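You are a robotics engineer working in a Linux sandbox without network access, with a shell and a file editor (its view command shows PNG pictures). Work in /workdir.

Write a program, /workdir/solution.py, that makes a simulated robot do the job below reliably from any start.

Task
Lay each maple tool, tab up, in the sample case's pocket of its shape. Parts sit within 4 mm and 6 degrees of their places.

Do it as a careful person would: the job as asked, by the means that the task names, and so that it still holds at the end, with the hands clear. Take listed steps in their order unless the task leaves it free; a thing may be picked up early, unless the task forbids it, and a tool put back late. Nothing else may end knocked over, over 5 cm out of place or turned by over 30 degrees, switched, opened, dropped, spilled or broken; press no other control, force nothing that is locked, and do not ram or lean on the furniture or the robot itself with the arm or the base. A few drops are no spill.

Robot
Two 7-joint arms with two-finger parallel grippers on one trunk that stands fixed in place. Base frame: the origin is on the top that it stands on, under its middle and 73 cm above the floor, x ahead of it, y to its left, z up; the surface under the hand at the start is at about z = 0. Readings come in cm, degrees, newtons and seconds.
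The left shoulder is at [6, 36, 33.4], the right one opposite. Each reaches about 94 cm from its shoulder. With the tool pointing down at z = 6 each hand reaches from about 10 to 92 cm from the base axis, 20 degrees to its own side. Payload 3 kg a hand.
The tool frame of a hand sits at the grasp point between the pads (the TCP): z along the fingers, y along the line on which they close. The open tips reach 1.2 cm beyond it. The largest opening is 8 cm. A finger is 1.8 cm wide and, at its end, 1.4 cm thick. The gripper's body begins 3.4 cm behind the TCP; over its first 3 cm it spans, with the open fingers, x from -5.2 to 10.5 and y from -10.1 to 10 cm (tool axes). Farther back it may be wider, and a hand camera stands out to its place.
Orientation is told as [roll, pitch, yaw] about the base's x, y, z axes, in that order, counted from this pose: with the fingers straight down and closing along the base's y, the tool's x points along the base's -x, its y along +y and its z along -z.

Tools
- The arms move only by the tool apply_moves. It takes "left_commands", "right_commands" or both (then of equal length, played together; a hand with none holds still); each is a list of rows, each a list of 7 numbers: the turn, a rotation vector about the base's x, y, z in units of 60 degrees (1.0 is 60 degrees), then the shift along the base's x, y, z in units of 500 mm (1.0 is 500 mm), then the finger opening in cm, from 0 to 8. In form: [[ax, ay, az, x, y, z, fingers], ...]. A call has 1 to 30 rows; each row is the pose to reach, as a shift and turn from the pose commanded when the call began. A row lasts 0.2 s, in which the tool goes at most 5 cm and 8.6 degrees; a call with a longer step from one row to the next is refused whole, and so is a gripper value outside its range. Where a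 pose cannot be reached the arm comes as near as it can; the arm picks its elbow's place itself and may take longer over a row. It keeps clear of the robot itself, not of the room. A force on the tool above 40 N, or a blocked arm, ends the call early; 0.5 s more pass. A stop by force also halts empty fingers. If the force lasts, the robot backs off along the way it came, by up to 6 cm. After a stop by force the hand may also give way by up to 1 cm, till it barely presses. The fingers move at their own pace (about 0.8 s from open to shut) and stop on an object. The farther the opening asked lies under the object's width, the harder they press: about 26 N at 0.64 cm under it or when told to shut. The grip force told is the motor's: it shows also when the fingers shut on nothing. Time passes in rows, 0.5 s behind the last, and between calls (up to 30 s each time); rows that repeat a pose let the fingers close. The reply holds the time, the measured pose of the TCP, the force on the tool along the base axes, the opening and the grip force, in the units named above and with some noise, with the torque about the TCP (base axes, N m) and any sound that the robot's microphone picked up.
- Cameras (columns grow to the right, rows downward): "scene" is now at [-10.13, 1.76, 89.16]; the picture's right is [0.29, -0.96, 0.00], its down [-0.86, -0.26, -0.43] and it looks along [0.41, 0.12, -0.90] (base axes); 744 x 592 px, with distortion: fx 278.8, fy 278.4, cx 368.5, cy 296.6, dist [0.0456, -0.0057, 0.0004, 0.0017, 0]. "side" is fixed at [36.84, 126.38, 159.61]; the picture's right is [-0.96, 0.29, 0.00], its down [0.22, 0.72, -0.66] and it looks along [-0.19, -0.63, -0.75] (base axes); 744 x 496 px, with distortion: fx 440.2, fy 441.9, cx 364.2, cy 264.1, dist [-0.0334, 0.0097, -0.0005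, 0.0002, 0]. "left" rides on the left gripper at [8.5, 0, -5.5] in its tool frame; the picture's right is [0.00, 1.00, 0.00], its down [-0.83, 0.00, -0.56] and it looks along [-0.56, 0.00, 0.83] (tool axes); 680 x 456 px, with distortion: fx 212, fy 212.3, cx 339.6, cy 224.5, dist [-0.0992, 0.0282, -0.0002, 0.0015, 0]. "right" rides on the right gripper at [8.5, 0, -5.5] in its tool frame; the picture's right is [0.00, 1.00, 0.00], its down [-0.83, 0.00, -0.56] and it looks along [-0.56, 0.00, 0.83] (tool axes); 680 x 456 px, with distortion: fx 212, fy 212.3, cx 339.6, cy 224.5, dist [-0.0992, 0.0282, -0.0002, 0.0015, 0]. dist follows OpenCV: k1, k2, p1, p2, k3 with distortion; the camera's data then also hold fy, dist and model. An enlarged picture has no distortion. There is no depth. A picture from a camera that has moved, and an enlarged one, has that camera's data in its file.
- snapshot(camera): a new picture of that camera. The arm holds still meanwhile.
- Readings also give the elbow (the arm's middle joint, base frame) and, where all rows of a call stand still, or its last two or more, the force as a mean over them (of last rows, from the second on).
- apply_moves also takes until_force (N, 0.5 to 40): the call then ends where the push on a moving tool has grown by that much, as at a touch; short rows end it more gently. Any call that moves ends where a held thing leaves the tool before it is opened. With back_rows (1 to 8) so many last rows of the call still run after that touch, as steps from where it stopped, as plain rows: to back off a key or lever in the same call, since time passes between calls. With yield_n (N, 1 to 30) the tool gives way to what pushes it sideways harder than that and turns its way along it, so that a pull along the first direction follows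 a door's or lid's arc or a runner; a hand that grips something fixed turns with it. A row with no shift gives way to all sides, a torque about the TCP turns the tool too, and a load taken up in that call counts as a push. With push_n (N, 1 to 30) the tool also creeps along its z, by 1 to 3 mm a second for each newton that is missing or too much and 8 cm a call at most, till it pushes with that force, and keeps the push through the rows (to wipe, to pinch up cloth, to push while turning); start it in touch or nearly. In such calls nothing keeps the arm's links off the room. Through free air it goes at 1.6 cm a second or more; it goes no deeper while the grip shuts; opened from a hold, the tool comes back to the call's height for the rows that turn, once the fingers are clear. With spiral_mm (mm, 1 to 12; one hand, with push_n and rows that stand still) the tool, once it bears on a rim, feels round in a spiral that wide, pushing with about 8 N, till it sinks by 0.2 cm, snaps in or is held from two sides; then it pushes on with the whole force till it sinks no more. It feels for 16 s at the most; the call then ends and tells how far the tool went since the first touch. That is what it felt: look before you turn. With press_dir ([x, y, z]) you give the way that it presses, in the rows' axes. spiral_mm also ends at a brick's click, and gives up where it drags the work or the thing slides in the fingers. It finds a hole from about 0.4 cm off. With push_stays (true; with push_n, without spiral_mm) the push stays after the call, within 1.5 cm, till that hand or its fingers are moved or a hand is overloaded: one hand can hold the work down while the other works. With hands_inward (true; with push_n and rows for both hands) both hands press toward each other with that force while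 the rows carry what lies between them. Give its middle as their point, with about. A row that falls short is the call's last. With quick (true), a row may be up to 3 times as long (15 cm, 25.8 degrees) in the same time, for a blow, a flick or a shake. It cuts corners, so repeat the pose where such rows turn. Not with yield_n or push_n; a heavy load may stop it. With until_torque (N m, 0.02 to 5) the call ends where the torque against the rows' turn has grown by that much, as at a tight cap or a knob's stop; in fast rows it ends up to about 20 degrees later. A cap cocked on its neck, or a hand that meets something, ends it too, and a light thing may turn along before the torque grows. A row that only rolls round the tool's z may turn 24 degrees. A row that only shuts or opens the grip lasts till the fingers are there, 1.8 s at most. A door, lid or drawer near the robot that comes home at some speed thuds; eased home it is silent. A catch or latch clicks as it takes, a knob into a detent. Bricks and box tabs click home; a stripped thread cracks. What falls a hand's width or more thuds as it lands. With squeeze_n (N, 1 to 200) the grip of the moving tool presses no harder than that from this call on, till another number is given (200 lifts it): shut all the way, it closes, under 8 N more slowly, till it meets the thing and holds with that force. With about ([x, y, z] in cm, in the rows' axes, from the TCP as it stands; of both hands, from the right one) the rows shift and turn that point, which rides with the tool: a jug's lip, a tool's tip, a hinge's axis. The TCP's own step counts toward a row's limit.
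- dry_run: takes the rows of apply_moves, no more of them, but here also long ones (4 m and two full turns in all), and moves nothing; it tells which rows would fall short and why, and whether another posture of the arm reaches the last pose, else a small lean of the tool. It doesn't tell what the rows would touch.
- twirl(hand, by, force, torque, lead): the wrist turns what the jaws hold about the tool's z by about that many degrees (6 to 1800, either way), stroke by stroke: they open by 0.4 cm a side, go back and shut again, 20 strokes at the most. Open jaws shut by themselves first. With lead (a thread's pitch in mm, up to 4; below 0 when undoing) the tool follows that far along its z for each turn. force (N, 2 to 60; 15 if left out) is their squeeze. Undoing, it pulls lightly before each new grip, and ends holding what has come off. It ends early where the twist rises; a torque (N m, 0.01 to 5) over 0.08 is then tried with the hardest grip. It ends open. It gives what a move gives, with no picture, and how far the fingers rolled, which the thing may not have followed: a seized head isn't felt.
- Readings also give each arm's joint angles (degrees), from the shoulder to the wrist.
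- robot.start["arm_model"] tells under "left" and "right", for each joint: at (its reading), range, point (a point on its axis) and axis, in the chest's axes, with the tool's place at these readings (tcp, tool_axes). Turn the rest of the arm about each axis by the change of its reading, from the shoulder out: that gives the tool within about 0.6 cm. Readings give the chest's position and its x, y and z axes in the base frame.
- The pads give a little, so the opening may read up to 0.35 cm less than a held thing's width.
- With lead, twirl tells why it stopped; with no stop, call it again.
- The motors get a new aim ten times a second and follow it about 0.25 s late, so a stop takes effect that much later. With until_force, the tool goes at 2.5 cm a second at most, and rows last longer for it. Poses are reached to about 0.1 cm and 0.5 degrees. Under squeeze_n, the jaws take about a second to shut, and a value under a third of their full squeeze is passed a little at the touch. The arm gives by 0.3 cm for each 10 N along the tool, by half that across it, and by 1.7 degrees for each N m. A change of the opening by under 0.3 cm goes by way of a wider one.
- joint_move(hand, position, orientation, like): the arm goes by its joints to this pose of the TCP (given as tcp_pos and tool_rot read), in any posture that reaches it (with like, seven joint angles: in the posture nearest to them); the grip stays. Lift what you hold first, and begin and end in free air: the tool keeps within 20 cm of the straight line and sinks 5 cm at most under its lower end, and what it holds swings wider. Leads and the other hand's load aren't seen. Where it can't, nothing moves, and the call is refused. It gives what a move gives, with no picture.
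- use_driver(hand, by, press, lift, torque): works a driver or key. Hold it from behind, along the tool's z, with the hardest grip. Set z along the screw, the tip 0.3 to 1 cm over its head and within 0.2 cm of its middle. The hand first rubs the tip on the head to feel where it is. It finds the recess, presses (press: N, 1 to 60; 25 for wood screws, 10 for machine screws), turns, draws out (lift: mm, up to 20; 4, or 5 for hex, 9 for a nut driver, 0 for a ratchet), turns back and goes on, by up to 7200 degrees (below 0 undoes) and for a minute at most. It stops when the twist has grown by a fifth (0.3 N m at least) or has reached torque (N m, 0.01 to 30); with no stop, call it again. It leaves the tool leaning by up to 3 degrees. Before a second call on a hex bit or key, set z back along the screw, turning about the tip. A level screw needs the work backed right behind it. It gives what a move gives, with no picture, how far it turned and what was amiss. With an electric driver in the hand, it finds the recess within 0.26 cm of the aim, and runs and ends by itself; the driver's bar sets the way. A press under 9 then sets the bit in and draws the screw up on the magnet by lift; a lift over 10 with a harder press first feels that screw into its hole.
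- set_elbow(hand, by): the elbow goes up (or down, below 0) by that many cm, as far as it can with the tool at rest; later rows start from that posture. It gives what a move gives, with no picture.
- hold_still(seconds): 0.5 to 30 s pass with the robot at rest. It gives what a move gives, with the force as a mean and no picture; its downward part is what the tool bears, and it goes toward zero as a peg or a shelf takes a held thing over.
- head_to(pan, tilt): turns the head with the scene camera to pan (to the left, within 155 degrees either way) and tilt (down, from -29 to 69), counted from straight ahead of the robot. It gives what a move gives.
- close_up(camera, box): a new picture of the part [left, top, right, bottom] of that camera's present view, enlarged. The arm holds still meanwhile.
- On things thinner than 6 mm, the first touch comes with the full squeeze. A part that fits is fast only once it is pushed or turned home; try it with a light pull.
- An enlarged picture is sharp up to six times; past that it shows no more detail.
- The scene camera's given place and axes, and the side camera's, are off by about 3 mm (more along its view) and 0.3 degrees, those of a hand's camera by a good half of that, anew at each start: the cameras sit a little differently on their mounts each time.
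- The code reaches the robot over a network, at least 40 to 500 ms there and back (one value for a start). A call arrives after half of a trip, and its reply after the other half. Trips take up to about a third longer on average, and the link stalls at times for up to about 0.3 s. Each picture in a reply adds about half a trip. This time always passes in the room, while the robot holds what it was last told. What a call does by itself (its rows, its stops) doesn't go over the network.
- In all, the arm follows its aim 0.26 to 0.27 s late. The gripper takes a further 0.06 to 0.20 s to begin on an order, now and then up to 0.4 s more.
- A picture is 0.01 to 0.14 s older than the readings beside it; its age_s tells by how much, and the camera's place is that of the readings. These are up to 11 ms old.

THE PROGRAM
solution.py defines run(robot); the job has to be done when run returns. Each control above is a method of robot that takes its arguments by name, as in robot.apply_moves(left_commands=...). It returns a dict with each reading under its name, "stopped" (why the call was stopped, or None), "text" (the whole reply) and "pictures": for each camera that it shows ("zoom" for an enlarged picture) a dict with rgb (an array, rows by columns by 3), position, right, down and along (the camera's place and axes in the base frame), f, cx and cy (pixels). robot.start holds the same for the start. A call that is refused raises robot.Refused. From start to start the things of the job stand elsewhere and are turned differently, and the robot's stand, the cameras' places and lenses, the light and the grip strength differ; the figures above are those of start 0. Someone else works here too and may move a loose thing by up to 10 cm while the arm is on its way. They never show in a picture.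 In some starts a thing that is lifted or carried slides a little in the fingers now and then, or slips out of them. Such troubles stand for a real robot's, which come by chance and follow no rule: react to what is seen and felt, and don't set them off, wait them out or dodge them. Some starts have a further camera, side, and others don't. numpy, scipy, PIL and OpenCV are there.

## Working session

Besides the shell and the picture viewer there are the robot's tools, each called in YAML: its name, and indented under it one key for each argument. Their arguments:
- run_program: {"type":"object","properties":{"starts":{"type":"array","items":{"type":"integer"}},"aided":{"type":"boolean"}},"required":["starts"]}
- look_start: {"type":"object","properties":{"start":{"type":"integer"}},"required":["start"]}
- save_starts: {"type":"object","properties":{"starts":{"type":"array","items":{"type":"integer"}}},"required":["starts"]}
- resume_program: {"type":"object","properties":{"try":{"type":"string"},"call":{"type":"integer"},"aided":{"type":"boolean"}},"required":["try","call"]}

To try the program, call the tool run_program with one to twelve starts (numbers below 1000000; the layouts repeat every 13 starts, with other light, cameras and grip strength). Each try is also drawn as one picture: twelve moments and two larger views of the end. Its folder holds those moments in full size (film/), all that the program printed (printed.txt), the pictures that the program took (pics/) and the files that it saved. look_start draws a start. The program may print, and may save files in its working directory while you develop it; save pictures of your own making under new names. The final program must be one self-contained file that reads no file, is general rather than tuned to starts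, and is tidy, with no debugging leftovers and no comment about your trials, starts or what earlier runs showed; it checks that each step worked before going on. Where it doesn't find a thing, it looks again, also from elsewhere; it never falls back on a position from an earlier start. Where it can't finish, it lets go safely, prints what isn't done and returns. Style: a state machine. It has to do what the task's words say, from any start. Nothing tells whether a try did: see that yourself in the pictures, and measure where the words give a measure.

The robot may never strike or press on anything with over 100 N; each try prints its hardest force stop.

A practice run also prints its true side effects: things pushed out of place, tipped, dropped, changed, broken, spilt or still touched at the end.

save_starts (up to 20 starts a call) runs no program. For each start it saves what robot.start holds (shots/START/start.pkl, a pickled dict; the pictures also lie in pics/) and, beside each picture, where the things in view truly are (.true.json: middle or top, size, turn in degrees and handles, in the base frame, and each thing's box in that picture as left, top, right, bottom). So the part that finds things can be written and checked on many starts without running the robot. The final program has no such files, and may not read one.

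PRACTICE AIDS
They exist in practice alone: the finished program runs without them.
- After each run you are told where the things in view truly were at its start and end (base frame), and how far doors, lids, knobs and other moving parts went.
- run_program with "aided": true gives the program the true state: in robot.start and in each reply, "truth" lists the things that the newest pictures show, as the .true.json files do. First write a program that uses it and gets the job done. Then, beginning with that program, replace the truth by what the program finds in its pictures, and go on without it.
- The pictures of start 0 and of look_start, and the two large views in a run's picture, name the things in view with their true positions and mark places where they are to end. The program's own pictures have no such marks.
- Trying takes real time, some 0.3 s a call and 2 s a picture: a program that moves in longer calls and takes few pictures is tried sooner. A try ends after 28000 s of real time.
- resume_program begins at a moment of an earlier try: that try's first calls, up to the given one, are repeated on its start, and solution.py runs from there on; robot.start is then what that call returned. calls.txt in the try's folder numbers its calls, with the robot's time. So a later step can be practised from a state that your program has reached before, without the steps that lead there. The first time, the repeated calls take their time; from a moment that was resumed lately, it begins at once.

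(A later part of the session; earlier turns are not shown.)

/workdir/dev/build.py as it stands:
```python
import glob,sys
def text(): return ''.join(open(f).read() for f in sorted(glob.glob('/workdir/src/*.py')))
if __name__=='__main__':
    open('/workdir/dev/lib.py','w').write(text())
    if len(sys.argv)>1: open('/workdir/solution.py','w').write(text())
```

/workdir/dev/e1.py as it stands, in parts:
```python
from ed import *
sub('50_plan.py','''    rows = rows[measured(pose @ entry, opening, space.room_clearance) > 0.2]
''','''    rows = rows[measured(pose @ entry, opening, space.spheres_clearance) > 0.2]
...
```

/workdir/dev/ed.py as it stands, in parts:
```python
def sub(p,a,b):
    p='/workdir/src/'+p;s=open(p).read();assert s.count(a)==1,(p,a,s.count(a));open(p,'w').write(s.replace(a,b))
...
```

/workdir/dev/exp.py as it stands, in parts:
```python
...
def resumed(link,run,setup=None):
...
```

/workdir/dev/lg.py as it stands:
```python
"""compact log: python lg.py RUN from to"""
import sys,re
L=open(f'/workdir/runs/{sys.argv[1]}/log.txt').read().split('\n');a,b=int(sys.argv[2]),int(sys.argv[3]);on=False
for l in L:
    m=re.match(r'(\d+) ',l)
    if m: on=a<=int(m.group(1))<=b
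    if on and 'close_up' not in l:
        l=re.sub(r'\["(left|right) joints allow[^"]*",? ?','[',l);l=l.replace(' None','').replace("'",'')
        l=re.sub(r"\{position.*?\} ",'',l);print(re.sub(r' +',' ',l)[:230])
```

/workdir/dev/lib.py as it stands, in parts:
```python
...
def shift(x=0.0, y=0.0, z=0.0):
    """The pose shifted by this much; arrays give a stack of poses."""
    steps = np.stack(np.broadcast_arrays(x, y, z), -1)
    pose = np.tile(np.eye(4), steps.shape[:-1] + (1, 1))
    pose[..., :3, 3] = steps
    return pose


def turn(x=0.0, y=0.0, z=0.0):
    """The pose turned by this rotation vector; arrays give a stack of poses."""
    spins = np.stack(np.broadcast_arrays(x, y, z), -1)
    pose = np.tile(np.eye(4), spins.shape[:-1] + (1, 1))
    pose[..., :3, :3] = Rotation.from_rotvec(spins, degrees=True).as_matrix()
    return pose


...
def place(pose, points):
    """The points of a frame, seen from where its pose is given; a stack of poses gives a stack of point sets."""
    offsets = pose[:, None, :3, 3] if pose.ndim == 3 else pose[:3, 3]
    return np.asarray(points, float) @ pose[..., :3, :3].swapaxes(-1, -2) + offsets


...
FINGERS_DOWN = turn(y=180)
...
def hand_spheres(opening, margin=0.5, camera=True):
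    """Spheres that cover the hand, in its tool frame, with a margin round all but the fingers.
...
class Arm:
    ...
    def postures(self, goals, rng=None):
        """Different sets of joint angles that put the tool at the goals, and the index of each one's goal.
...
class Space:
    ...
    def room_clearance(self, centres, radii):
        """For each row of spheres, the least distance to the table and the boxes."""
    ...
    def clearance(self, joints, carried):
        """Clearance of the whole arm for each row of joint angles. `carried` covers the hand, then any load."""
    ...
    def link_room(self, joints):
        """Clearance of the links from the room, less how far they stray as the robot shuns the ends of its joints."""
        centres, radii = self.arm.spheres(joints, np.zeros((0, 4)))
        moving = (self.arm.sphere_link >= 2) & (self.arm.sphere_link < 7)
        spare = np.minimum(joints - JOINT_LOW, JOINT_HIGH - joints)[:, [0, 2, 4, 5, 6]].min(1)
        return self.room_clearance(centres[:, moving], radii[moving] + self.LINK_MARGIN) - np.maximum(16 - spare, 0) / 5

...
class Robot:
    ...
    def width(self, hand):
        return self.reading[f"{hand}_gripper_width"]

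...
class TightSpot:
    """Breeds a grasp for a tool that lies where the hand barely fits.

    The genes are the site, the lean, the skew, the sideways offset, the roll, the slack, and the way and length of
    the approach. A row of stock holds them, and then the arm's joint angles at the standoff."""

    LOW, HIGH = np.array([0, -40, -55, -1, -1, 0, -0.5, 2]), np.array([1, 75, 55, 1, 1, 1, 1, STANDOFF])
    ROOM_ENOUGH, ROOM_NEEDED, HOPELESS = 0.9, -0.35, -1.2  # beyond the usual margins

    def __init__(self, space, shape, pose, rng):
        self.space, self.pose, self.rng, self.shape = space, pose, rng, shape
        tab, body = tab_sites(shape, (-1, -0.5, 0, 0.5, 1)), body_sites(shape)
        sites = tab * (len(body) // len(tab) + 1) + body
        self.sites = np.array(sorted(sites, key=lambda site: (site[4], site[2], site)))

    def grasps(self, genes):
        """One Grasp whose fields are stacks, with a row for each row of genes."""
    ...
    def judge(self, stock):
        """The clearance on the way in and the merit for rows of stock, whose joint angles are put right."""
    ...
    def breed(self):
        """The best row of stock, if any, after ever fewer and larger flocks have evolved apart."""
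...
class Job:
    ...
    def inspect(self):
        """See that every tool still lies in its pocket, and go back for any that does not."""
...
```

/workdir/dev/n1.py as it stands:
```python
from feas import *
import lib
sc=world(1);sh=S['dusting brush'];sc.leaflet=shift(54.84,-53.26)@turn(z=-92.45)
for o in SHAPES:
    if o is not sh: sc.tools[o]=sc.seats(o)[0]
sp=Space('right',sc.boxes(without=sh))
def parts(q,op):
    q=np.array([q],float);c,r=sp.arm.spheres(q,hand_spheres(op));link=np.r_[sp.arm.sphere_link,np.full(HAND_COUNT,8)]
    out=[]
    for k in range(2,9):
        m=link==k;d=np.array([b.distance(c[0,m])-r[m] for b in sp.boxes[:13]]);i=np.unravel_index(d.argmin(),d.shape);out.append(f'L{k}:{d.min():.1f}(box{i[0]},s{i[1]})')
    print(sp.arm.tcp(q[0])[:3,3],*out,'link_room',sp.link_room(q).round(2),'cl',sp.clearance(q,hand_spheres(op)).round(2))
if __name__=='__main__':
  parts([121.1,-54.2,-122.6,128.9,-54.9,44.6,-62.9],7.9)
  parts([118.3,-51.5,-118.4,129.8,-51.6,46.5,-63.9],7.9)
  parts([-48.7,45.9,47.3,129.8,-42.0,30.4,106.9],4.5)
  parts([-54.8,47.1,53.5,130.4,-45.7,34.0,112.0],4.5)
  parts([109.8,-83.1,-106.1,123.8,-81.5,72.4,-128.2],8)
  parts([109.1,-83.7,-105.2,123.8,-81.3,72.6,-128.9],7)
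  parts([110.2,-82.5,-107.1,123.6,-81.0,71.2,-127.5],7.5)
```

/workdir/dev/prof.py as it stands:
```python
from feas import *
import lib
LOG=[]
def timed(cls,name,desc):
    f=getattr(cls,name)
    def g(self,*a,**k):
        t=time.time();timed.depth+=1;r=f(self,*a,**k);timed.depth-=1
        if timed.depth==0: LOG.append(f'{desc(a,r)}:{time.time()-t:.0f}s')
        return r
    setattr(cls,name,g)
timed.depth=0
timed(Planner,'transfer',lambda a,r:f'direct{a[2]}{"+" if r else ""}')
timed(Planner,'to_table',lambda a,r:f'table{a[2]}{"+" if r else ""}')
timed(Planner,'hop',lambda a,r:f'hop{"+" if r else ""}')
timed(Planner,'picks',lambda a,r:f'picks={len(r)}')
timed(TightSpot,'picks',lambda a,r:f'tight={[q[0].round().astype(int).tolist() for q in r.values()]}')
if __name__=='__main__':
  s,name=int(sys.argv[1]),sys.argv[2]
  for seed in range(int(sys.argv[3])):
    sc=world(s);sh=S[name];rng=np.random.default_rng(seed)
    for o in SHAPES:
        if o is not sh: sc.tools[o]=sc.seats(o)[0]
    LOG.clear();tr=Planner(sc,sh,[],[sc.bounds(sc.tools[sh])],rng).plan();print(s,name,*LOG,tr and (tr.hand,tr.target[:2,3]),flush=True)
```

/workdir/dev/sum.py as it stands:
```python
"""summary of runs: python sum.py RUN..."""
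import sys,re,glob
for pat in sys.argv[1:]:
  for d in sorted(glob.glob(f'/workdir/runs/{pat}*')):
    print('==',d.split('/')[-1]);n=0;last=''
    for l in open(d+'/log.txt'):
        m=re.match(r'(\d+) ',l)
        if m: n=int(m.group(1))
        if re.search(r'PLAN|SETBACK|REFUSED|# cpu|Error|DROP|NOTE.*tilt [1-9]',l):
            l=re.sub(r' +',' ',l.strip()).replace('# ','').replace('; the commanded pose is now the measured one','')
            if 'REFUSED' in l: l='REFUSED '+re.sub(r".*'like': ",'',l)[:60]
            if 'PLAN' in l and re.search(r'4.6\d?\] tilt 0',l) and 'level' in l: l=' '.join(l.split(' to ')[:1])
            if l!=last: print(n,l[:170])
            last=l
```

```bash
cd /workdir/dev; export OMP_NUM_THREADS=1 OPENBLAS_NUM_THREADS=1; cat > n2.py <<'E'
from n1 import *
sk=float(sys.argv[1]);TightSpot.LOW[2],TightSpot.HIGH[2]=-sk,sk
for seed in range(int(sys.argv[2])):
    t0=time.time();T=TightSpot(sp,sh,sc.tools[sh],np.random.default_rng(seed));row=T.breed()[0];room=T.judge(row[None])[0][0];g=T.grasps(row[None])
    print(round(room,2),row[1:8].round(1),row[8:].round(),g.width.round(1),g.opening.round(1),(sc.tools[sh]@g.entry[0])[:3,3],round(time.time()-t0),flush=True)
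E
(python n2.py 35 12 > r1.txt &) ; python n2.py 28 12 > r2.txt; sleep 5; cat r1.txt; echo; cat r2.txt; python lg.py 022_start14 698 706 | cut -c1-200
```

```text
-0.52 [-10.8 -24.    0.4   0.4   1.   -0.5   2. ] [-73.  70.  69. 132. -81.  51. -51.] [2.1] [5.8] [ 54.9 -29.7   2.3] 14
-0.57 [-14.  -25.1   0.3  -0.1   0.7   0.7   3.5] [-55.  41.  54. 134. -40.  30. -71.] [1.9] [5.5] [ 54.4 -28.7   2.1] 13
-0.57 [-14.5 -24.7   0.5  -0.8   0.1  -0.1   2.9] [-54.  41.  51. 135. -39.  28. -73.] [1.9] [6.] [ 54.1 -28.7   1.7] 13
-0.48 [-14.3 -23.6   0.6  -0.6   0.8   0.3   3.7] [ 112.  -59. -113.  130.  -60.   49.  -60.] [1.9] [6.6] [ 53.8 -28.9   2.2] 14
-0.56 [-14.2 -24.9   0.4  -0.3   0.5  -0.1   4. ] [-62.  47.  59. 133. -49.  35. -66.] [1.9] [5.7] [ 54.2 -28.7   2. ] 12
-0.6 [-10.8 -25.    0.2   0.5   0.8   0.6   2.8] [-70.  62.  66. 132. -76.  44. -51.] [2.1] [5.3] [ 55.2 -29.6   2.2] 13
-0.52 [-14.2 -24.3   0.5  -0.6   0.5   0.1   3.6] [ 118.  -49. -121.  132.  -50.   38.  -66.] [1.9] [6.2] [ 54.  -28.7   2. ] 13
-0.56 [-14.4 -26.8   0.    0.9   0.5  -0.4   2.4] [-52.  41.  47. 136. -44.  19. -69.] [1.9] [4.4] [ 55.  -28.6   2. ] 14
-0.48 [-12.3 -23.2   0.8  -1.    0.6   0.7   2.8] [-72.  73.  72. 128. -73.  62. -54.] [2.] [7.4] [ 53.8 -29.3   2.1] 13
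-0.49 [-14.3 -23.9   0.6  -0.9   0.5   0.3   3.3] [ 119.  -48. -121.  132.  -48.   39.  -67.] [1.9] [6.6] [ 53.8 -28.8   2. ] 13
-0.55 [-14.3 -24.9   0.3   0.1   0.7   0.5   2.3] [-50.  39.  48. 135. -36.  24. -75.] [1.9] [5.4] [ 54.4 -28.7   2.1] 13
-0.59 [-12.5 -25.    0.4   1.    0.3   1.    2. ] [-68.  62.  64. 132. -73.  43. -52.] [2.] [5.7] [ 54.6 -29.1   1.8] 13

-0.53 [-14.9 -23.    0.7  -0.9   0.6   0.9   2.5] [ 122.  -47. -124.  132.  -44.   38.  -70.] [1.9] [7.] [ 53.6 -28.9   2.1] 13
-0.52 [-12.5 -23.1   0.8  -0.6   0.7   0.    3.6] [ 115.  -53. -117.  131.  -56.   44.  -63.] [2.] [7.1] [ 53.9 -29.3   2.1] 14
-0.55 [-14.2 -24.7   0.4  -0.1   0.6  -0.2   3.6] [-54.  39.  51. 135. -36.  28. -75.] [1.9] [5.7] [ 54.2 -28.7   2. ] 14
-0.52 [-14.1 -24.9   0.3   0.2   0.8  -0.5   2.6] [ 117.  -52. -121.  133.  -58.   35.  -61.] [1.9] [5.2] [ 54.5 -28.7   2.2] 12
-0.58 [-12.6 -23.4   0.7  -0.9   0.3  -0.2   3.6] [-56.  41.  53. 134. -41.  32. -72.] [2.] [6.9] [ 54.  -29.2   1.8] 13
-0.57 [-14.  -26.6   0.    0.6   0.6   0.4   2.7] [-76.  78.  72. 132. -85.  56. -49.] [1.9] [4.3] [ 55.  -28.6   2.1] 12
-0.57 [-12.7 -23.5   0.7  -0.3   0.3  -0.2   2.1] [-50.  39.  47. 135. -37.  27. -75.] [2.] [6.9] [ 54.  -29.2   1.9] 13
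-0.58 [-14.4 -25.4   0.3   0.5   0.3   0.6   2.1] [-47.  38.  45. 136. -33.  21. -77.] [1.9] [5.3] [ 54.4 -28.6   1.9] 13
-0.68 [-15.3 -27.7  -0.1   0.1   0.6  -0.1   3.6] [-56.  42.  53. 134. -41.  28. -69.] [1.8] [4.8] [ 54.9 -28.1   2.1] 12
-0.57 [-14.6 -26.    0.2   1.    0.3  -0.5   2.1] [-44.  36.  41. 137. -28.  17. -81.] [1.9] [4.9] [ 54.7 -28.6   1.9] 13
-0.47 [-14.  -24.2   0.4  -0.2   1.    0.6   2.6] [-76.  85.  76. 129. -83.  69. -52.] [1.9] [5.9] [ 54.2 -28.8   2.3] 12
-0.6 [-10.9 -22.9   0.8  -0.2   0.4  -0.5   3.5] [ 112.  -57. -115.  132.  -65.   45.  -59.] [2.1] [7.2] [ 54.2 -29.8   1.9] 13
698 2523.7 joint_move right -> [57.26, -29.21, 8.64] [-10.9, -8.3, -178.8] [109.2, -81.0, -100.0, 122.3, -73.8, 74.3, -133.6] 6.61 [0.4, 0.1, 0.3] 
699 2524.8 joint_move right -> [57.6, -29.19, 10.04] [-11.9, -8.2, -176.8] [109.0, -80.8, -98.5, 121.7, -71.9, 75.4, -136.0] 6.61 [0.2, 0.2, 0.0] 
700 2525.9 joint_move right -> [58.68, -28.88, 12.05] [-13.4, -11.1, -177.2] [111.0, -81.9, -95.9, 117.6, -68.0, 79.6, -136.6] 6.61 [0.8, -0.1, 0.8] 
701 2526.9 joint_move right -> [59.34, -28.73, 14.49] [-13.6, -11.8, -173.9] [112.6, -82.4, -92.7, 114.9, -66.2, 84.4, -139.4] 6.61 [0.0, -0.1, -0.3] 
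702 2528.0 joint_move right -> [59.48, -28.69, 15.46] [-12.8, -12.0, -172.8] [113.3, -79.7, -92.7, 114.3, -64.1, 84.5, -140.8] 6.61 [-0.5, -0.2, -0.6] 
703 2529.2 joint_move right -> [62.73, -27.59, 22.45] [-10.7, -2.3, -174.5] [114.2, -78.7, -85.2, 113.1, -68.2, 84.5, -138.0] 6.61 [0.3, -0.1, -0.5] 
704 2531.0 joint_move right -> [55.98, -38.85, 33.7] [-28.9, -8.8, -177.8] [89.4, -65.4, -78.4, 116.5, -33.2, 83.6, -153.8] 6.61 [0.3, -0.4, -0.6] 
705 2533.2 joint_move right -> [46.66, -42.61, 14.82] [-49.6, -10.4, 169.1] [78.5, -34.4, -106.5, 143.5, 17.0, 49.3, -202.4] 6.61 [0.2, 0.6, -0.6] 
```

```bash
cd /workdir/dev; export OMP_NUM_THREADS=1 OPENBLAS_NUM_THREADS=1; cat > n3.py <<'E'
from n1 import *
rng=np.random.default_rng(0);pose=sc.tools[sh];hand=hand_spheres(0)
for name,pt in (('top',[4.6,0,1.5]),('behind',[4.6,1.9,0.5]),('end',[6.3,0,.5]),('tabtop',[-1.3,0,3.5])):
  tip=place(pose,np.array(pt,float))
  n=20000;g=rng.uniform([0,-60,-60],[360,60,60],(n,3));R=turn(g[:,1],g[:,2],0*g[:,0])@turn(z=g[:,0])@FINGERS_DOWN
  P=shift(*tip)@R@shift(z=-1.3)
  room=np.concatenate([np.minimum(sp.room_clearance(place(p,hand[:-10,:3]),hand[:-10,3]),sp.room_clearance(place(p,hand[-10:,:3])+[0,0,3],hand[-10:,3])) for p in np.array_split(P,20)])
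  o=np.argsort(-room)[:150];q,own=sp.arm.postures(P[o],rng)
  hs=hand.copy();hs[-10:,2]-=2
  r=np.minimum(sp.clearance(q,hs),sp.link_room(q));b=np.argsort(-r)[:4]
  print(name,'hand only',room[o[:3]].round(2))
  for i in b: print('   ',r[i].round(2),q[i].round(),'fingers',P[o[own[i]]][:3,2].round(2),'x',P[o[own[i]]][:3,0].round(2))
E
python n3.py
```

```text
top hand only [1.1 1.  1. ]
    -2.95 [ -7.  52.  19.  90. -15.  88. -16.] fingers [-0.7 -0.1 -0.7] x [-0.5 -0.5  0.7]
    -3.06 [ 148.  -76. -121.   83.  -51.  111.    8.] fingers [-0.7 -0.2 -0.6] x [-0.5 -0.4  0.8]
    -3.06 [  9.  50.  -1.  91.  -2.  87. -25.] fingers [-0.7 -0.1 -0.7] x [-0.5 -0.5  0.7]
    -3.19 [-39.  72.  60.  93. -50.  98.  -9.] fingers [-0.7 -0.1 -0.7] x [-0.5 -0.7  0.5]
behind hand only [1.3 1.3 1.2]
    -2.78 [ -56.   60.   59.  124.  -72.   49. -102.] fingers [-0.   0.1 -1. ] x [ 0.9 -0.4 -0.1]
    -2.83 [  1.  50.  10.  91.  -7.  81. -18.] fingers [-0.7 -0.1 -0.7] x [-0.6 -0.5  0.6]
    -2.99 [ -7.  53.  19.  90. -16.  84.   3.] fingers [-0.7 -0.1 -0.7] x [-0.7 -0.2  0.7]
    -3.12 [ 18.  48. -10.  95.   8.  77. -31.] fingers [-0.6 -0.1 -0.8] x [-0.6 -0.5  0.6]
end hand only [0.6 0.6 0.5]
    -1.43 [ 138.  -41. -139.  130.  -53.   26. -139.] fingers [ 0.   0.1 -1. ] x [ 1. -0.  0.]
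    -1.7 [ -28.   35.   28.  132.  -35.   19. -151.] fingers [ 0.   0.1 -1. ] x [ 1. -0.  0.]
    -1.82 [-49.  45.  44. 131. -89.  21. -31.] fingers [ 0.2  0.1 -1. ] x [ 0.2 -1.  -0. ]
    -1.83 [ -68.   65.   62.  132. -101.   43.  -34.] fingers [ 0.2  0.1 -1. ] x [ 0.2 -1.  -0. ]
tabtop hand only [0.7 0.7 0.7]
    -1.36 [ 119.  -63. -120.  123.  -21.   53.   10.] fingers [-0.4  0.6 -0.7] x [-0.9 -0.2  0.4]
    -1.6 [ 15.  46.  -9.  98.  22.  89. -47.] fingers [-0.8  0.2 -0.6] x [-0.5 -0.7  0.5]
    -1.63 [  8.  49.   2.  91.  10.  94. -33.] fingers [-0.8  0.1 -0.6] x [-0.5 -0.6  0.6]
    -1.65 [ 7. 49.  2. 92. 10. 93. 46.] fingers [-0.8  0.1 -0.6] x [-0.4  0.6  0.7]
```

```bash
cd /workdir/dev; export OMP_NUM_THREADS=1 OPENBLAS_NUM_THREADS=1; python - <<'E'
from ed import *
import inspect
print(inspect.getsource(sub))
sub('50_plan.py','np.array([0, -40, -55, -1, -1, 0, -0.5, 2]), np.array([1, 75, 55, 1,','np.array([0, -40, -32, -1, -1, 0, -0.5, 2]), np.array([1, 75, 32, 1,')
sub('50_plan.py','= 0.9, -0.35, -1.2','= 0.9, -0.6, -1.2')
E
python build.py; grep -n "LOW, HIGH = np\|ROOM_ENOUGH, R" lib.py; (python prof.py 1 'dusting brush' 2 > r1.txt; python prof.py 1 'pocket level' 2 >> r1.txt) & (python prof.py 5 'dusting brush' 2 > r2.txt;  python prof.py 10 'stubby driver' 2 >> r2.txt); wait; cat r1.txt r2.txt
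```

```text
def sub(p,a,b):
    p='/workdir/src/'+p;s=open(p).read();assert s.count(a)==1,(p,a,s.count(a));open(p,'w').write(s.replace(a,b))

1457:    LOW, HIGH = np.array([0, -40, -32, -1, -1, 0, -0.5, 2]), np.array([1, 75, 32, 1, 1, 1, 1, STANDOFF])
1458:    ROOM_ENOUGH, ROOM_NEEDED, HOPELESS = 0.9, -0.6, -1.2  # beyond the usual margins
1 dusting brush picks=0:0s tight=[]:12s tight=[[137, -35, -139, 138, -28, 14, -80]]:64s direct8:0s table8:4s direct30:0s table30:4s hop:8s directNone:0s tableNone+:1s ('right', array([ 43.6, -43.2]))
1 dusting brush picks=0:0s tight=[]:14s tight=[[115, -56, -117, 131, -59, 46, -61]]:65s direct8:0s table8:4s direct30:0s table30:3s hop:8s directNone:0s tableNone+:1s ('right', array([ 42.2, -38.6]))
1 pocket level picks=0:0s tight=[[-2, 53, 29, 95, 44, 56, 50]]:11s tight=[[19, 45, -3, 97, 55, 72, 43]]:13s direct8:0s table8+:2s ('left', array([37.1, 31.2]))
1 pocket level picks=0:0s tight=[[0, 53, 25, 95, 50, 56, 47]]:11s tight=[[14, 45, 2, 98, 53, 69, 42]]:12s direct8:0s table8+:0s ('left', array([37.5, 34.7]))
5 dusting brush picks=2:0s direct8:0s table8:8s direct30:0s table30:6s hop:44s directNone:0s tableNone:76s tight=[[-14, -70, 109, 120, 81, 65, 11]]:11s tight=[[112, 7, 7, 165, -19, 56, -2]]:8s direct8:0s table8:4s direct30:0s table30:4s hop+:1s ('left', array([  3.6, -18.6]))
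5 dusting brush picks=2:0s direct8:0s table8:9s direct30:0s table30:6s hop+:15s ('right', array([  0.6, -18.5]))
10 stubby driver picks=6:0s direct8:0s table8:9s direct30:0s table30:10s hop+:9s ('left', array([  3.8, -13.5]))
10 stubby driver picks=6:0s direct8:0s table8:11s direct30:0s table30:9s hop:20s directNone:0s tableNone:76s tight=[[27, 59, 66, 123, -71, 55, 65]]:10s tight=[[84, 9, -3, 163, -127, -4, 99]]:8s direct8:0s table8+:0s ('left', array([ 18.5, -13.2]))
```

```bash
cd /workdir/runs/027_start40; awk '{print}' calls.txt | sed -n 446,456p | cut -c1-100
```

```text
446 795.6 s snapshot
447 795.9 s close_up
448 796.7 s close_up
449 797.0 s snapshot
450 829.0 s apply_moves
451 832.7 s joint_move
452 835.0 s joint_move
453 837.5 s joint_move
454 840.0 s joint_move
455 841.1 s joint_move
456 842.3 s joint_move
```

resume_program:
  try: "027_start40"
  call: 449
  aided: true

```text
start 40: the program crashed; ended at 797 s after 0 calls; force stops 0; side effects: none; picture: runs/028_start40/film.png
truly, at the start (base frame, cm): maple open spanner middle [21.9, -36.6, 1.8], turned 150.0 degrees; maple mallet middle [4.6, 20.1, 1.8], turned -108.0 degrees; maple stubby driver middle [11.6, -50.9, 1.8], turned -120.0 degrees; maple tape measure middle [18.7, 29.6, 1.8], turned 45.0 degrees; maple pliers middle [35.6, -40.7, 1.8], turned -93.0 degrees; maple ring spanner middle [19.5, 16.9, 1.8], turned -31.0 degrees; maple plumb bob middle [35.0, 33.4, 1.8], turned 85.0 degrees; maple dusting brush middle [52.8, -25.3, 1.8], turned -55.0 degrees; maple magnifier middle [36.8, -59.6, 1.8], turned -59.0 degrees; maple clamp middle [14.2, -3.1, 1.8], turned 96.0 degrees; maple try square middle [41.9, 14.9, 1.8], turned -80.0 degrees; maple angle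 key middle [24.1, -51.1, 1.8], turned -123.0 degrees; maple pocket level middle [59.0, -4.4, 1.8], turned -92.0 degrees; sample case lid middle [51.9, -10.0, 18.5], turned to 102.0 degrees (shut 0.0, open 102.0); leaflet middle [64.4, -53.7, 13.3], turned -93.0 degrees; sample case middle [32.5, -10.0, 3.2], turned -90.0 degrees
truly, at the end (base frame, cm): maple open spanner middle [41.7, -1.6, 6.4], turned -90.0 degrees; maple mallet middle [40.8, -18.9, 6.4], turned -90.0 degrees; maple stubby driver middle [37.6, -0.1, 6.4], turned -90.0 degrees; maple tape measure middle [35.5, -10.0, 6.4], turned -90.0 degrees; maple pliers middle [34.4, -20.0, 6.4], turned -90.0 degrees; maple ring spanner middle [33.7, 0.0, 6.4], turned -90.0 degrees; maple plumb bob middle [31.0, -9.6, 6.4], turned -90.0 degrees; maple dusting brush middle [52.8, -25.3, 1.8], turned -55.0 degrees; maple magnifier middle [28.6, 1.0, 6.4], turned -90.0 degrees; maple clamp middle [26.3, -10.5, 6.4], turned -90.0 degrees; maple try square middle [41.9, 14.9, 1.8], turned -80.0 degrees; maple angle key middle [24.1, -51.1, 1.8], turned -123.0 degrees; maple pocket level middle [37.7, 44.9, 1.8], turned -137.0 degrees
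truly, parts that move: sample case lid turns from 0 (shut) to 102 (open) degrees: 102 at the start, 102 to 102 on the way, 102 at the end; sample case latch turns from 0 (shut) to 125 (open) degrees: 125 at the start, 125 to 125 on the way, 125 at the end
Traceback (most recent call last):
  File "solution.py", line 3, in run
    def run(link): devrun.go(link)
                   ~~~~~~~~~^^^^^^
  File "/workdir/dev/devrun.py", line 9, in go
    link=Spy(link);J=Job(link);R=J.robot;T=link.T;out=[]
                     ~~~^^^^^^
  File "/workdir/dev/lib.py", line 1929, in __init__
    self.robot, self.scene = Robot(link), Scene()
                             ~~~~~^^^^^^
  File "/workdir/dev/lib.py", line 1060, in __init__
    self.mounts = {hand: inverse(self.tcp(hand)) @ Camera(link.start["pictures"][hand]).pose for hand in HANDS}
                                                          ~~~~~~~~~~~~~~~~~~~~~~^^^^^^
KeyError: 'left'
```

```bash
cd /workdir/dev; cat exp.py; cat ../src/40_robot.py
```

```text
"""runs from a resumed moment"""
import devrun,pickle
from lib import *
def resumed(link,run,setup=None):
    link.start=dict(link.start);link.start['pictures']={h:link.snapshot(camera=h)['pictures'][h] for h in HANDS}
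    def s(J,l):
        M=pickle.load(open(f'/workdir/runs/{run}/mounts.pkl','rb'))
        for h in HANDS: J.robot.jaws[h]=round(J.robot.width(h),1)
        l.snapshot(camera='scene');J.scene.case=M.pop('case');J.robot.mounts.update(M);J.calibrated=True
        for sh in SHAPES:
            t=l.T.get('maple '+sh.name);seat=J.scene.seats(sh)[0]
            if t and abs(t['centre'][2]-6.4)<.15 and np.linalg.norm(seat[:2,3]-t['centre'][:2])<.5: J.scene.note(sh,seat,True)
        if setup: setup(J,l)
    devrun.go(link,setup=s)
if __name__=='__main__':
    import sys
    for run in sys.argv[1:]:
        O=pickle.load(open(f'/workdir/runs/{run}/out.pkl','rb'));M={o['hand']:o['mount'] for o in O};M['case']=O[-1]['case']
        pickle.dump(M,open(f'/workdir/runs/{run}/mounts.pkl','wb'))


# ---------------------------------------------------------------- driving the robot

class Setback(Exception):
    """A step did not work."""


class NoWay(Setback):
    """An arm stands in free air, but finds no way to where it should go."""


def rows_between(start, poses, stride):
    """The poses, with more of them in between so that no row is longer than the stride allows."""
    rows = []
    for a, b in zip([start] + list(poses), poses):
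        distance, angle = apart(a, b)
        rows += between(a, b, int(max(distance / stride, angle / (2.4 * stride))) + 1)
    return rows


class Robot:
    """The robot's controls in terms of poses, and its latest readings."""

    def __init__(self, link):
        self.link, self.reading = link, dict(link.start)
        self.jaws = {hand: 8.0 for hand in HANDS}
        self.mounts = {hand: inverse(self.tcp(hand)) @ Camera(link.start["pictures"][hand]).pose for hand in HANDS}
        self.mounts["scene"] = np.eye(4)
        self.rng = np.random.default_rng(0)

    def call(self, control, **arguments):
        try:
            reply = getattr(self.link, control)(**arguments)
        except self.link.Refused as refusal:
            raise Setback(f"{control} was refused: {refusal}") from refusal
        self.reading.update(reply)
        return reply

    def joints(self, hand):
        return np.array(self.reading[f"{hand}_joint angles"], float)

    def tcp(self, hand):
        pose = shift(*self.reading[f"{hand}_tcp_pos"])
        pose[:3, :3] = Rotation.from_euler("xyz", self.reading[f"{hand}_tool_rot"], degrees=True).as_matrix()
        return pose @ FINGERS_DOWN

    def width(self, hand):
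        return self.reading[f"{hand}_gripper_width"]

    def force(self, hand):
        return np.array(self.reading[f"{hand}_force"], float)

    def space(self, hand, boxes):
        return Space(hand, boxes, self.joints(other(hand)))

    def rows(self, hand, poses):
        """The command for these poses. Its turns run on without a jump past half a revolution."""
        rows, spin = [], np.zeros(3)
        for pose in poses:
            step, short = difference(self.tcp(hand), pose)
            spin = min(short, short - 360 * unit(short), key=lambda way: np.linalg.norm(way - spin))
            rows.append(np.r_[spin / 60, step / 50, self.jaws[hand]].tolist())
        return {f"{hand}_commands": rows}

    def glide(self, hand, poses, stride=3.0, **guards):
        """Move the hand through the poses. Gives the reason if it was stopped."""
        rows = rows_between(self.tcp(hand), poses, stride)
        for part in np.array_split(rows, len(rows) // 31 + 1):
            stopped = self.call("apply_moves", **self.rows(hand, part), **guards)["stopped"]
            if stopped:
                return stopped
        return None

    def move(self, hand, poses, stride=3.0, **guards):
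        """Move the hand through poses that should be free."""
        stopped = self.glide(hand, poses, stride, **guards)
        if stopped:
            raise Setback(f"the {hand} hand was stopped: {stopped}")
        distance, angle = apart(self.tcp(hand), poses[-1])
        if distance > 0.8 or angle > 3:
            raise Setback(f"the {hand} hand fell short by {distance:.1f} cm and {angle:.0f} degrees")

    def rehearse(self, hand, poses):
        """Make sure that the robot itself finds these poses in reach."""
        verdict = self.call("dry_run", **self.rows(hand, poses))["text"]
        if "fall short" in verdict:
            raise Setback(verdict)

    def settle(self, hand, pose, point):
        """Bring the hand to a pose nearby, so that what it holds at `point` is within a hair of its place."""
        for share in (1, 0.8, 0.6, 0.6):
            step, spin = difference(self.tcp(hand) @ shift(*point), pose @ shift(*point))
            if np.linalg.norm(step[:2]) < 0.05 and abs(step[2]) < 0.2 and np.abs(spin).max() < 0.5:
                break
            step, spin = difference(self.tcp(hand), pose)
            self.move(hand, [nudged(self.tcp(hand), share * step, share * spin)], stride=1.5)

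    def set_jaws(self, hand, opening):
        self.jaws[hand] = float(np.clip(opening, 0, 8))
        self.call("apply_moves", **self.rows(hand, [self.tcp(hand)] * 2))

    def travel(self, hand, goal, boxes, carried):
        """Take the arm to a posture along a free route."""
        arm = ARMS[hand]
        for _ in range(4):
            route = self.space(hand, boxes).route(self.joints(hand), goal, carried, self.rng)
            if route is not None and self.follow_route(hand, route):
                return
        raise NoWay(f"the {hand} arm found no way to {arm.tcp(goal)[:3, 3].round()}")

    def swing(self, hand, joints):
        """Go to a posture by the joints. Tells whether the robot agreed to."""
        pose = ARMS[hand].tcp(joints)
        angles = Rotation.from_matrix((pose @ FINGERS_DOWN)[:3, :3]).as_euler("xyz", degrees=True)
        try:
            reply = self.call("joint_move", hand=hand, position=pose[:3, 3].tolist(), orientation=angles.tolist(),
                              like=joints.tolist())
        except Setback:
            return False
        if reply["stopped"]:
            raise Setback(f"the {hand} arm was stopped: {reply['stopped']}")
        return True

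    def follow_route(self, hand, route):
        """Go through the postures. A step that is refused is halved, or made in rows if it is short.

        Tells whether the arm kept to the route."""
        here = route[0]
        ahead = [joints for a, b in zip(route, route[1:])
                 for joints in np.linspace(a, b, int(np.abs((b - a) * ROUTE_WEIGHTS).max() / 50) + 2)[1:]]
        while ahead:
            if not self.swing(hand, ahead[0]):
                if np.abs(ahead[0] - here).max() > 12:
                    ahead.insert(0, (here + ahead[0]) / 2)
                    continue
                self.move(hand, ARMS[hand].frames(np.linspace(here, ahead[0], 4)[1:])[:, 8], stride=1.5)
            here = ahead.pop(0)
            meant, reached = ARMS[hand].frames([here, self.joints(hand)])[..., :3, 3]
            if np.linalg.norm(meant - reached, axis=1).max() > 4:
                return False
        return True

    def in_the_way(self, camera):
        """Spheres over those parts of the robot that can block this camera."""
        parts = [STAND_SPHERES[STAND_SPHERES[:, 2] < 80]]
        for hand in HANDS:
            spheres = hand_spheres(self.width(hand), margin=0.1, camera=hand != camera)
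            parts += [ARMS[hand].cover(self.joints(hand), spheres[:0]), placed_spheres(self.tcp(hand), spheres)]
        return np.vstack(parts)

    def view(self, camera, picture, boxes):
        carrier = self.tcp(camera) if camera in HANDS else Camera(picture).pose
        return View(picture, carrier, self.mounts[camera], boxes, self.in_the_way(camera))

    def snapshot(self, camera, boxes):
        return self.view(camera, self.call("snapshot", camera=camera)["pictures"][camera], boxes)

    def close_up(self, camera, lens, points, boxes):
        """An enlarged picture round these points; `lens` is the camera as it stands."""
        pixels = lens.project(points)
        middle = (pixels.min(0) + pixels.max(0)) / 2
        half = lens.size * np.clip((np.ptp(pixels, axis=0) / lens.size).max() / 2, 1 / 12, 1 / 2)
        middle = np.clip(middle, half, lens.size - half)
        reply = self.call("close_up", camera=camera, box=np.r_[middle - half, middle + half].astype(int).tolist())
        return self.view(camera, reply["pictures"]["zoom"], boxes)

    def lens(self, hand, tcp=None):
        """The hand's camera, with the hand as it stands or at this pose."""
        tcp = self.tcp(hand) if tcp is None else tcp
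        return Camera(self.link.start["pictures"][hand], tcp @ self.mounts[hand])
```

```bash
cd /workdir/dev; python exp.py 027_start40; cat > ../solution.py <<'E'
import sys; sys.path.insert(0,'/workdir/dev')
import exp
def run(link): exp.resumed(link,'027_start40')
E
```

```text
(no output)
```

resume_program:
  try: "027_start40"
  call: 449
  aided: true

```text
start 40: the program ran to its end; ended at 1113 s after 187 calls; force stops 0; side effects: none; picture: runs/029_start40/film.png
truly, at the start (base frame, cm): maple open spanner middle [21.9, -36.6, 1.8], turned 150.0 degrees; maple mallet middle [4.6, 20.1, 1.8], turned -108.0 degrees; maple stubby driver middle [11.6, -50.9, 1.8], turned -120.0 degrees; maple tape measure middle [18.7, 29.6, 1.8], turned 45.0 degrees; maple pliers middle [35.6, -40.7, 1.8], turned -93.0 degrees; maple ring spanner middle [19.5, 16.9, 1.8], turned -31.0 degrees; maple plumb bob middle [35.0, 33.4, 1.8], turned 85.0 degrees; maple dusting brush middle [52.8, -25.3, 1.8], turned -55.0 degrees; maple magnifier middle [36.8, -59.6, 1.8], turned -59.0 degrees; maple clamp middle [14.2, -3.1, 1.8], turned 96.0 degrees; maple try square middle [41.9, 14.9, 1.8], turned -80.0 degrees; maple angle key middle [24.1, -51.1, 1.8], turned -123.0 degrees; maple pocket level middle [59.0, -4.4, 1.8], turned -92.0 degrees; sample case lid middle [51.9, -10.0, 18.5], turned to 102.0 degrees (shut 0.0, open 102.0); leaflet middle [64.4, -53.7, 13.3], turned -93.0 degrees; sample case middle [32.5, -10.0, 3.2], turned -90.0 degrees
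truly, at the end (base frame, cm): maple open spanner middle [41.7, -1.6, 6.4], turned -90.0 degrees; maple mallet middle [40.8, -18.9, 6.4], turned -90.0 degrees; maple stubby driver middle [37.6, -0.1, 6.4], turned -90.0 degrees; maple tape measure middle [35.5, -10.0, 6.4], turned -90.0 degrees; maple pliers middle [34.4, -20.0, 6.4], turned -90.0 degrees; maple ring spanner middle [33.7, 0.0, 6.4], turned -90.0 degrees; maple plumb bob middle [31.0, -9.6, 6.4], turned -90.0 degrees; maple dusting brush middle [30.3, -20.5, 6.4], turned -90.0 degrees; maple magnifier middle [28.6, 1.0, 6.4], turned -90.0 degrees; maple clamp middle [26.3, -10.5, 6.4], turned -90.0 degrees; maple try square middle [25.4, -20.8, 6.4], turned -90.0 degrees; maple angle key middle [23.8, 0.5, 6.4], turned -90.0 degrees; maple pocket level middle [23.5, -18.9, 6.4], turned -90.0 degrees
truly, parts that move: sample case lid turns from 0 (shut) to 102 (open) degrees: 102 at the start, 101.2 to 102 on the way, 102 at the end; sample case latch turns from 0 (shut) to 125 (open) degrees: 125 at the start, 125 to 125 on the way, 125 at the end
The dusting brush is in its pocket.
The pocket level is in its pocket.
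The angle key is in its pocket.
The try square is in its pocket.
All tools are in their pockets.
```

```bash
cd /workdir/dev; python sum.py 029 | cut -c1-170; grep -n "leant" ../runs/029*/log.txt | cut -c1-60,200-400; grep -n "STATE grasp dusting" ../runs/029*/log.txt
```

```text
== 029_start40
19 PLAN dusting brush right w 2.1 gcost 15.3 slant 12 to [ 38.34 -43.66 0. ] tilt 0 > 0 skew 29 [ 141. -34. -144. 139. -32. 9. -76.] JOINTS cpu 90.4
38 PLAN dusting brush right w 1.9 gcost 15.3 slant 14 to [ 40. -41.11 0. ] tilt 0 > 0 skew 21 [ 138. -34. -142. 139. -37. 10. -73.] JOINTS cpu 7.2
59 PLAN dusting brush left w 0.8 gcost 1.7 slant 20
83 PLAN pocket level left w 0.8 gcost 0.8 slant 10
125 PLAN angle key right w 3.4 gcost 5.5 slant 30
150 PLAN try square left w 0.8 gcost 0.0 slant 0
180 cpu 113.287149642
58:   # STATE grasp dusting brush
115:   # STATE grasp dusting brush
```

```bash
cd /workdir/dev; python lg.py 029_start40 26 58 | cut -c1-200
```

```text
26 859.7 joint_move right -> [59.32, -29.93, 14.92] [-13.7, -14.0, 104.6] [115.5, -31.4, -115.9, 136.4, -27.9, 22.3, -83.9] 5.05 [-0.3, 0.3, 0.7] 
27 860.9 joint_move right -> [58.97, -29.84, 13.43] [-14.2, -11.5, 104.0] [120.5, -29.7, -121.4, 137.5, -31.1, 18.6, -80.2] 5.05 [0.7, 0.0, -0.2] 
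28 862.0 joint_move right -> [57.69, -29.73, 11.43] [-9.3, -12.7, 102.7] [122.1, -31.7, -123.0, 136.8, -30.9, 22.4, -79.6] 5.05 [0.0, 0.2, -0.7] 
29 863.0 joint_move right -> [57.48, -29.6, 9.78] [-8.5, -12.8, 102.2] [125.0, -33.3, -126.3, 136.4, -32.7, 21.4, -78.0] 5.05 [-0.3, 0.0, 0.3] 
30 864.1 joint_move right -> [56.65, -30.01, 8.36] [-6.3, -11.1, 99.1] [129.9, -31.6, -131.3, 137.0, -32.1, 20.5, -75.0] 5.05 [0.0, 0.6, -0.7] 
31 865.3 joint_move right -> [56.66, -29.98, 6.61] [-6.3, -9.7, 98.7] [134.7, -32.7, -136.5, 136.1, -35.7, 18.7, -71.5] 5.05 [-0.3, 0.0, -0.1] 
32 866.5 joint_move right -> [55.44, -29.65, 4.17] [-8.9, -12.1, 99.6] [138.8, -34.5, -142.5, 138.5, -36.0, 10.1, -73.1] 5.05 [0.6, -0.3, 0.0] 
 # fit dusting brush view 12 ag 0.85 seen 0.82 moved [-0.41 -0.38 -0. 0. 0. 0.63] err [-0.17 0.1 -0. 0. 0. 0.58] tilt 0
 # STATE grasp dusting brush
dry right {rows: 3, last: [0.06, -0.11, 0.59, -0.39, -0.37, -0.0, 5.05]} every row is in reach
34 868.1 apply_moves right {rows: 1, last: [0.06, -0.11, 0.59, -0.31, -0.14, -0.76, 5.05]} -> [55.07, -29.81, 3.49] [-8.9, -12.0, 100.1] [139.6, -35.1, -143.8, 138.7, -37.0, 9.2, -73.0] 5.05 [0.5, -0.
35 869.5 apply_moves right {rows: 3, last: [0.16, -0.09, 0.09, 0.19, 0.37, -1.23, 5.05], until_force: 6.0} -> [55.29, -29.5, 2.16] [-9.5, -12.4, 100.4] [142.3, -37.1, -146.7, 137.4, -38.6, 7.1, -72.0]
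36 871.0 apply_moves right {rows: 2, last: [0.0, 0.0, 0.0, 0.0, 0.0, 0.0, 0.0]} -> [55.32, -29.51, 2.2] [-9.3, -12.4, 100.3] [142.1, -37.1, -146.5, 137.4, -38.6, 7.5, -72.0] 1.95 [-1.1, -0.2, 0.7] []
 # fit dusting brush view 13 SINK ag 0.08 seen 0.98 moved [-0. -0. -0.56 0. 0. -0. ] err [ 0.77 0.28 -0.58 1.78 -8.64 -6.68] tilt 2
 # fit dusting brush view 13 ag 0.53 seen 0.86 moved [-0.68 -0.08 0. 0. 0. 4.62] err [ 0.09 0.2 -0.02 2.13 -8.56 -2.07] tilt 2
 # fit dusting brush view 13 ag 0.65 seen 0.85 moved [ 0.04 0.07 -0. 0. 0. -3.72] err [ 0.01 0.16 -0.07 1.01 -5.83 -1.3 ] tilt 2
 # fit dusting brush view 13 ag 0.80 seen 0.93 moved [ 0.75 0.37 -0. 0. 0. -12.1 ] err [-0.02 0.17 -0.08 0.29 -2.95 -0.6 ] tilt 2
 # fit dusting brush view 13 ag 0.35 seen 0.76 moved [ 1.14 0.72 0. 0. 0. -17.66] err [-0.33 0.12 -0.05 0. 0. 2.92] tilt 2
38 872.7 apply_moves right {rows: 2, last: [-0.31, 0.22, -0.03, -0.27, -0.51, 1.97, 0.0]} -> [54.99, -30.01, 4.04] [-8.9, -11.8, 100.0] [138.1, -34.3, -142.5, 139.1, -37.2, 10.0, -72.8] 1.95 [2.8, 0.3
 # STATE take_back dusting brush
 # PLAN dusting brush right w 1.9 gcost 15.3 slant 14 to [ 40. -41.11 0. ] tilt 0 > 0 skew 21 [ 138. -34. -142. 139. -37. 10. -73.] JOINTS cpu 7.2
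 # STATE carry dusting brush
39 882.9 joint_move right -> [55.75, -29.63, 6.42] [-4.8, -11.1, 100.3] [131.4, -34.2, -133.3, 136.6, -36.2, 20.9, -73.2] 1.95 [0.4, -0.4, -0.5] 
40 884.1 joint_move right -> [56.1, -30.1, 9.19] [-2.9, -12.0, 101.6] [124.8, -33.2, -125.6, 135.7, -31.6, 27.9, -78.4] 1.95 [-0.3, -0.1, 1.0] 
41 885.1 joint_move right -> [57.01, -30.54, 11.11] [-3.9, -9.9, 101.1] [122.5, -31.4, -122.7, 135.1, -32.8, 29.5, -76.4] 1.95 [-0.1, -0.5, 0.4] 
42 886.2 joint_move right -> [57.94, -30.41, 13.71] [-7.3, -8.7, 101.6] [119.3, -28.5, -118.7, 135.9, -31.9, 28.1, -76.5] 1.95 [-0.5, 0.1, -0.2] 
43 887.3 joint_move right -> [59.17, -31.82, 15.78] [-12.1, -6.5, 105.6] [116.3, -25.7, -116.9, 136.5, -31.1, 24.8, -82.1] 1.95 [0.1, 1.0, -0.4] 
44 888.4 joint_move right -> [58.59, -32.4, 15.99] [-14.7, -9.1, 106.0] [110.9, -26.9, -113.5, 138.9, -29.9, 21.6, -85.0] 1.95 [0.0, -0.1, 0.9] 
45 889.7 joint_move right -> [58.3, -33.24, 17.62] [-17.7, -13.0, 107.1] [102.6, -28.3, -106.8, 140.7, -23.3, 20.6, -92.8] 1.95 [0.1, -0.4, -0.4] 
46 891.2 joint_move right -> [60.17, -39.82, 25.01] [-23.2, -3.4, 109.9] [81.6, -19.9, -89.0, 139.7, -14.9, 22.2, -107.0] 1.95 [0.8, -0.2, -0.1] 
47 893.2 joint_move right -> [57.44, -43.12, 25.33] [-16.8, 7.5, 121.8] [46.6, -8.4, -55.8, 143.0, -3.1, 24.2, -130.3] 1.95 [-0.4, 0.2, -0.7] 
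48 895.1 joint_move right -> [52.35, -45.23, 16.56] [-5.1, 3.3, 134.8] [14.2, 2.2, -25.3, 146.3, 7.5, 26.2, -152.6] 1.95 [-0.4, 0.1, -0.2] 
49 897.1 joint_move right -> [44.6, -43.68, 6.18] [-6.4, -12.9, 145.7] [-20.7, 13.3, 7.5, 149.4, 18.8, 28.5, -175.7] 1.95 [0.8, -0.1, 0.6] 
 # STATE set_down dusting brush
50 902.2 apply_moves right {rows: 22, last: [-0.25, -0.14, 0.23, -0.0, 0.05, -4.4, 0.0], until_force: 3.0} -> [44.58, -43.63, 2.15] [-6.3, -12.5, 146.0] [-21.3, 20.7, 8.4, 148.1, 19.8, 22.1, -177.5] 1
 # STATE release dusting brush
51 904.1 apply_moves right {rows: 2, last: [0.0, 0.0, 0.0, 0.0, 0.0, 0.0, 2.85]} -> [44.58, -43.64, 2.15] [-6.3, -12.5, 146.0] [-21.3, 20.7, 8.4, 148.1, 19.8, 22.1, -177.5] 2.84 [0.2, -0.3, 0.2] []
52 905.6 apply_moves right {rows: 4, last: [0.0, 0.0, 0.0, 0.0, 0.0, 4.0, 2.85]} -> [44.55, -43.69, 6.19] [-6.3, -12.5, 146.0] [-21.2, 13.1, 8.0, 149.8, 18.3, 27.9, -175.6] 2.84 [-0.5, 0.3, -0.1] []
 # fit dusting brush view 14 ag 1.00 seen 1.00 moved [-0. -0.06 -0. 0. 0. 0.34] err [-0.2 -0.06 -0. 0. 0. -0.01] tilt 0
 # NOTE dusting brush [ 40. -41.16 -0. ] tilt 0 true tilt 0 dist 0.22
 # STATE survey dusting brush
54 909.0 joint_move right -> [39.42, -69.19, 21.68] [5.8, -5.8, 34.4] [-37.0, -1.1, -9.6, 137.5, 8.6, 48.8, -87.3] 2.84 [0.6, -0.1, -0.4] 
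55 912.0 joint_move right -> [14.18, -82.84, 40.07] [0.0, 0.0, -79.9] [-75.5, -14.9, -4.2, 124.8, -1.1, 70.2, 0.8] 2.84 [0.5, 0.8, 0.1] 
56 snapshot scene {} -> 
 # rim 1736 [32.48 -9.99 0.01] -89.89 mount [-0. 0. 0. -0. -0. 0.] 0.82
 # rim 362 [ 55.12 -53.81 -0. ] -93.18 mount [-0. -0. -0. 0. -0. 0.] 0.95
```

```bash
cd /workdir/dev; python build.py x; wc ../solution.py; head -40 ../solution.py; rm -rf ../src_029; cp -r ../src ../src_029
```

```text
  2309  14256 119668 ../solution.py
"""Lay each maple tool, tab up, in the sample case's pocket of its shape.

The head's camera finds the case, the leaflet and the tools by fitting their outlines to its pictures. The hands'
cameras are calibrated on the pockets, and then measure each tool on the table, in the fingers and in its pocket.
A tool that no single grasp can take to its pocket, or that has toppled, is first set down on the table anew.

States: clear_view > find_case > calibrate > survey > choose > ... > inspect > report
    choose > approach > grasp > carry > seat or set_down > release > choose      to move a tool
    choose > search or examine > choose                                          while a tool is missing
    recover > take_back > carry, or recover > let_go > survey                    after a step that did not work

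Units are cm, degrees and newtons; poses are 4 x 4 matrices in the robot's base frame.
"""
import copy
import itertools
from contextlib import suppress
from dataclasses import dataclass, replace

import cv2
import numpy as np
from scipy.ndimage import gaussian_filter, map_coordinates
from scipy.spatial import cKDTree
from scipy.spatial.transform import Rotation

HANDS = ("left", "right")
UP = np.array([0.0, 0.0, 1.0])


# ---------------------------------------------------------------- geometry

def shift(x=0.0, y=0.0, z=0.0):
    """The pose shifted by this much; arrays give a stack of poses."""
    steps = np.stack(np.broadcast_arrays(x, y, z), -1)
    pose = np.tile(np.eye(4), steps.shape[:-1] + (1, 1))
    pose[..., :3, 3] = steps
    return pose


def turn(x=0.0, y=0.0, z=0.0):
    """The pose turned by this rotation vector; arrays give a stack of poses."""
```

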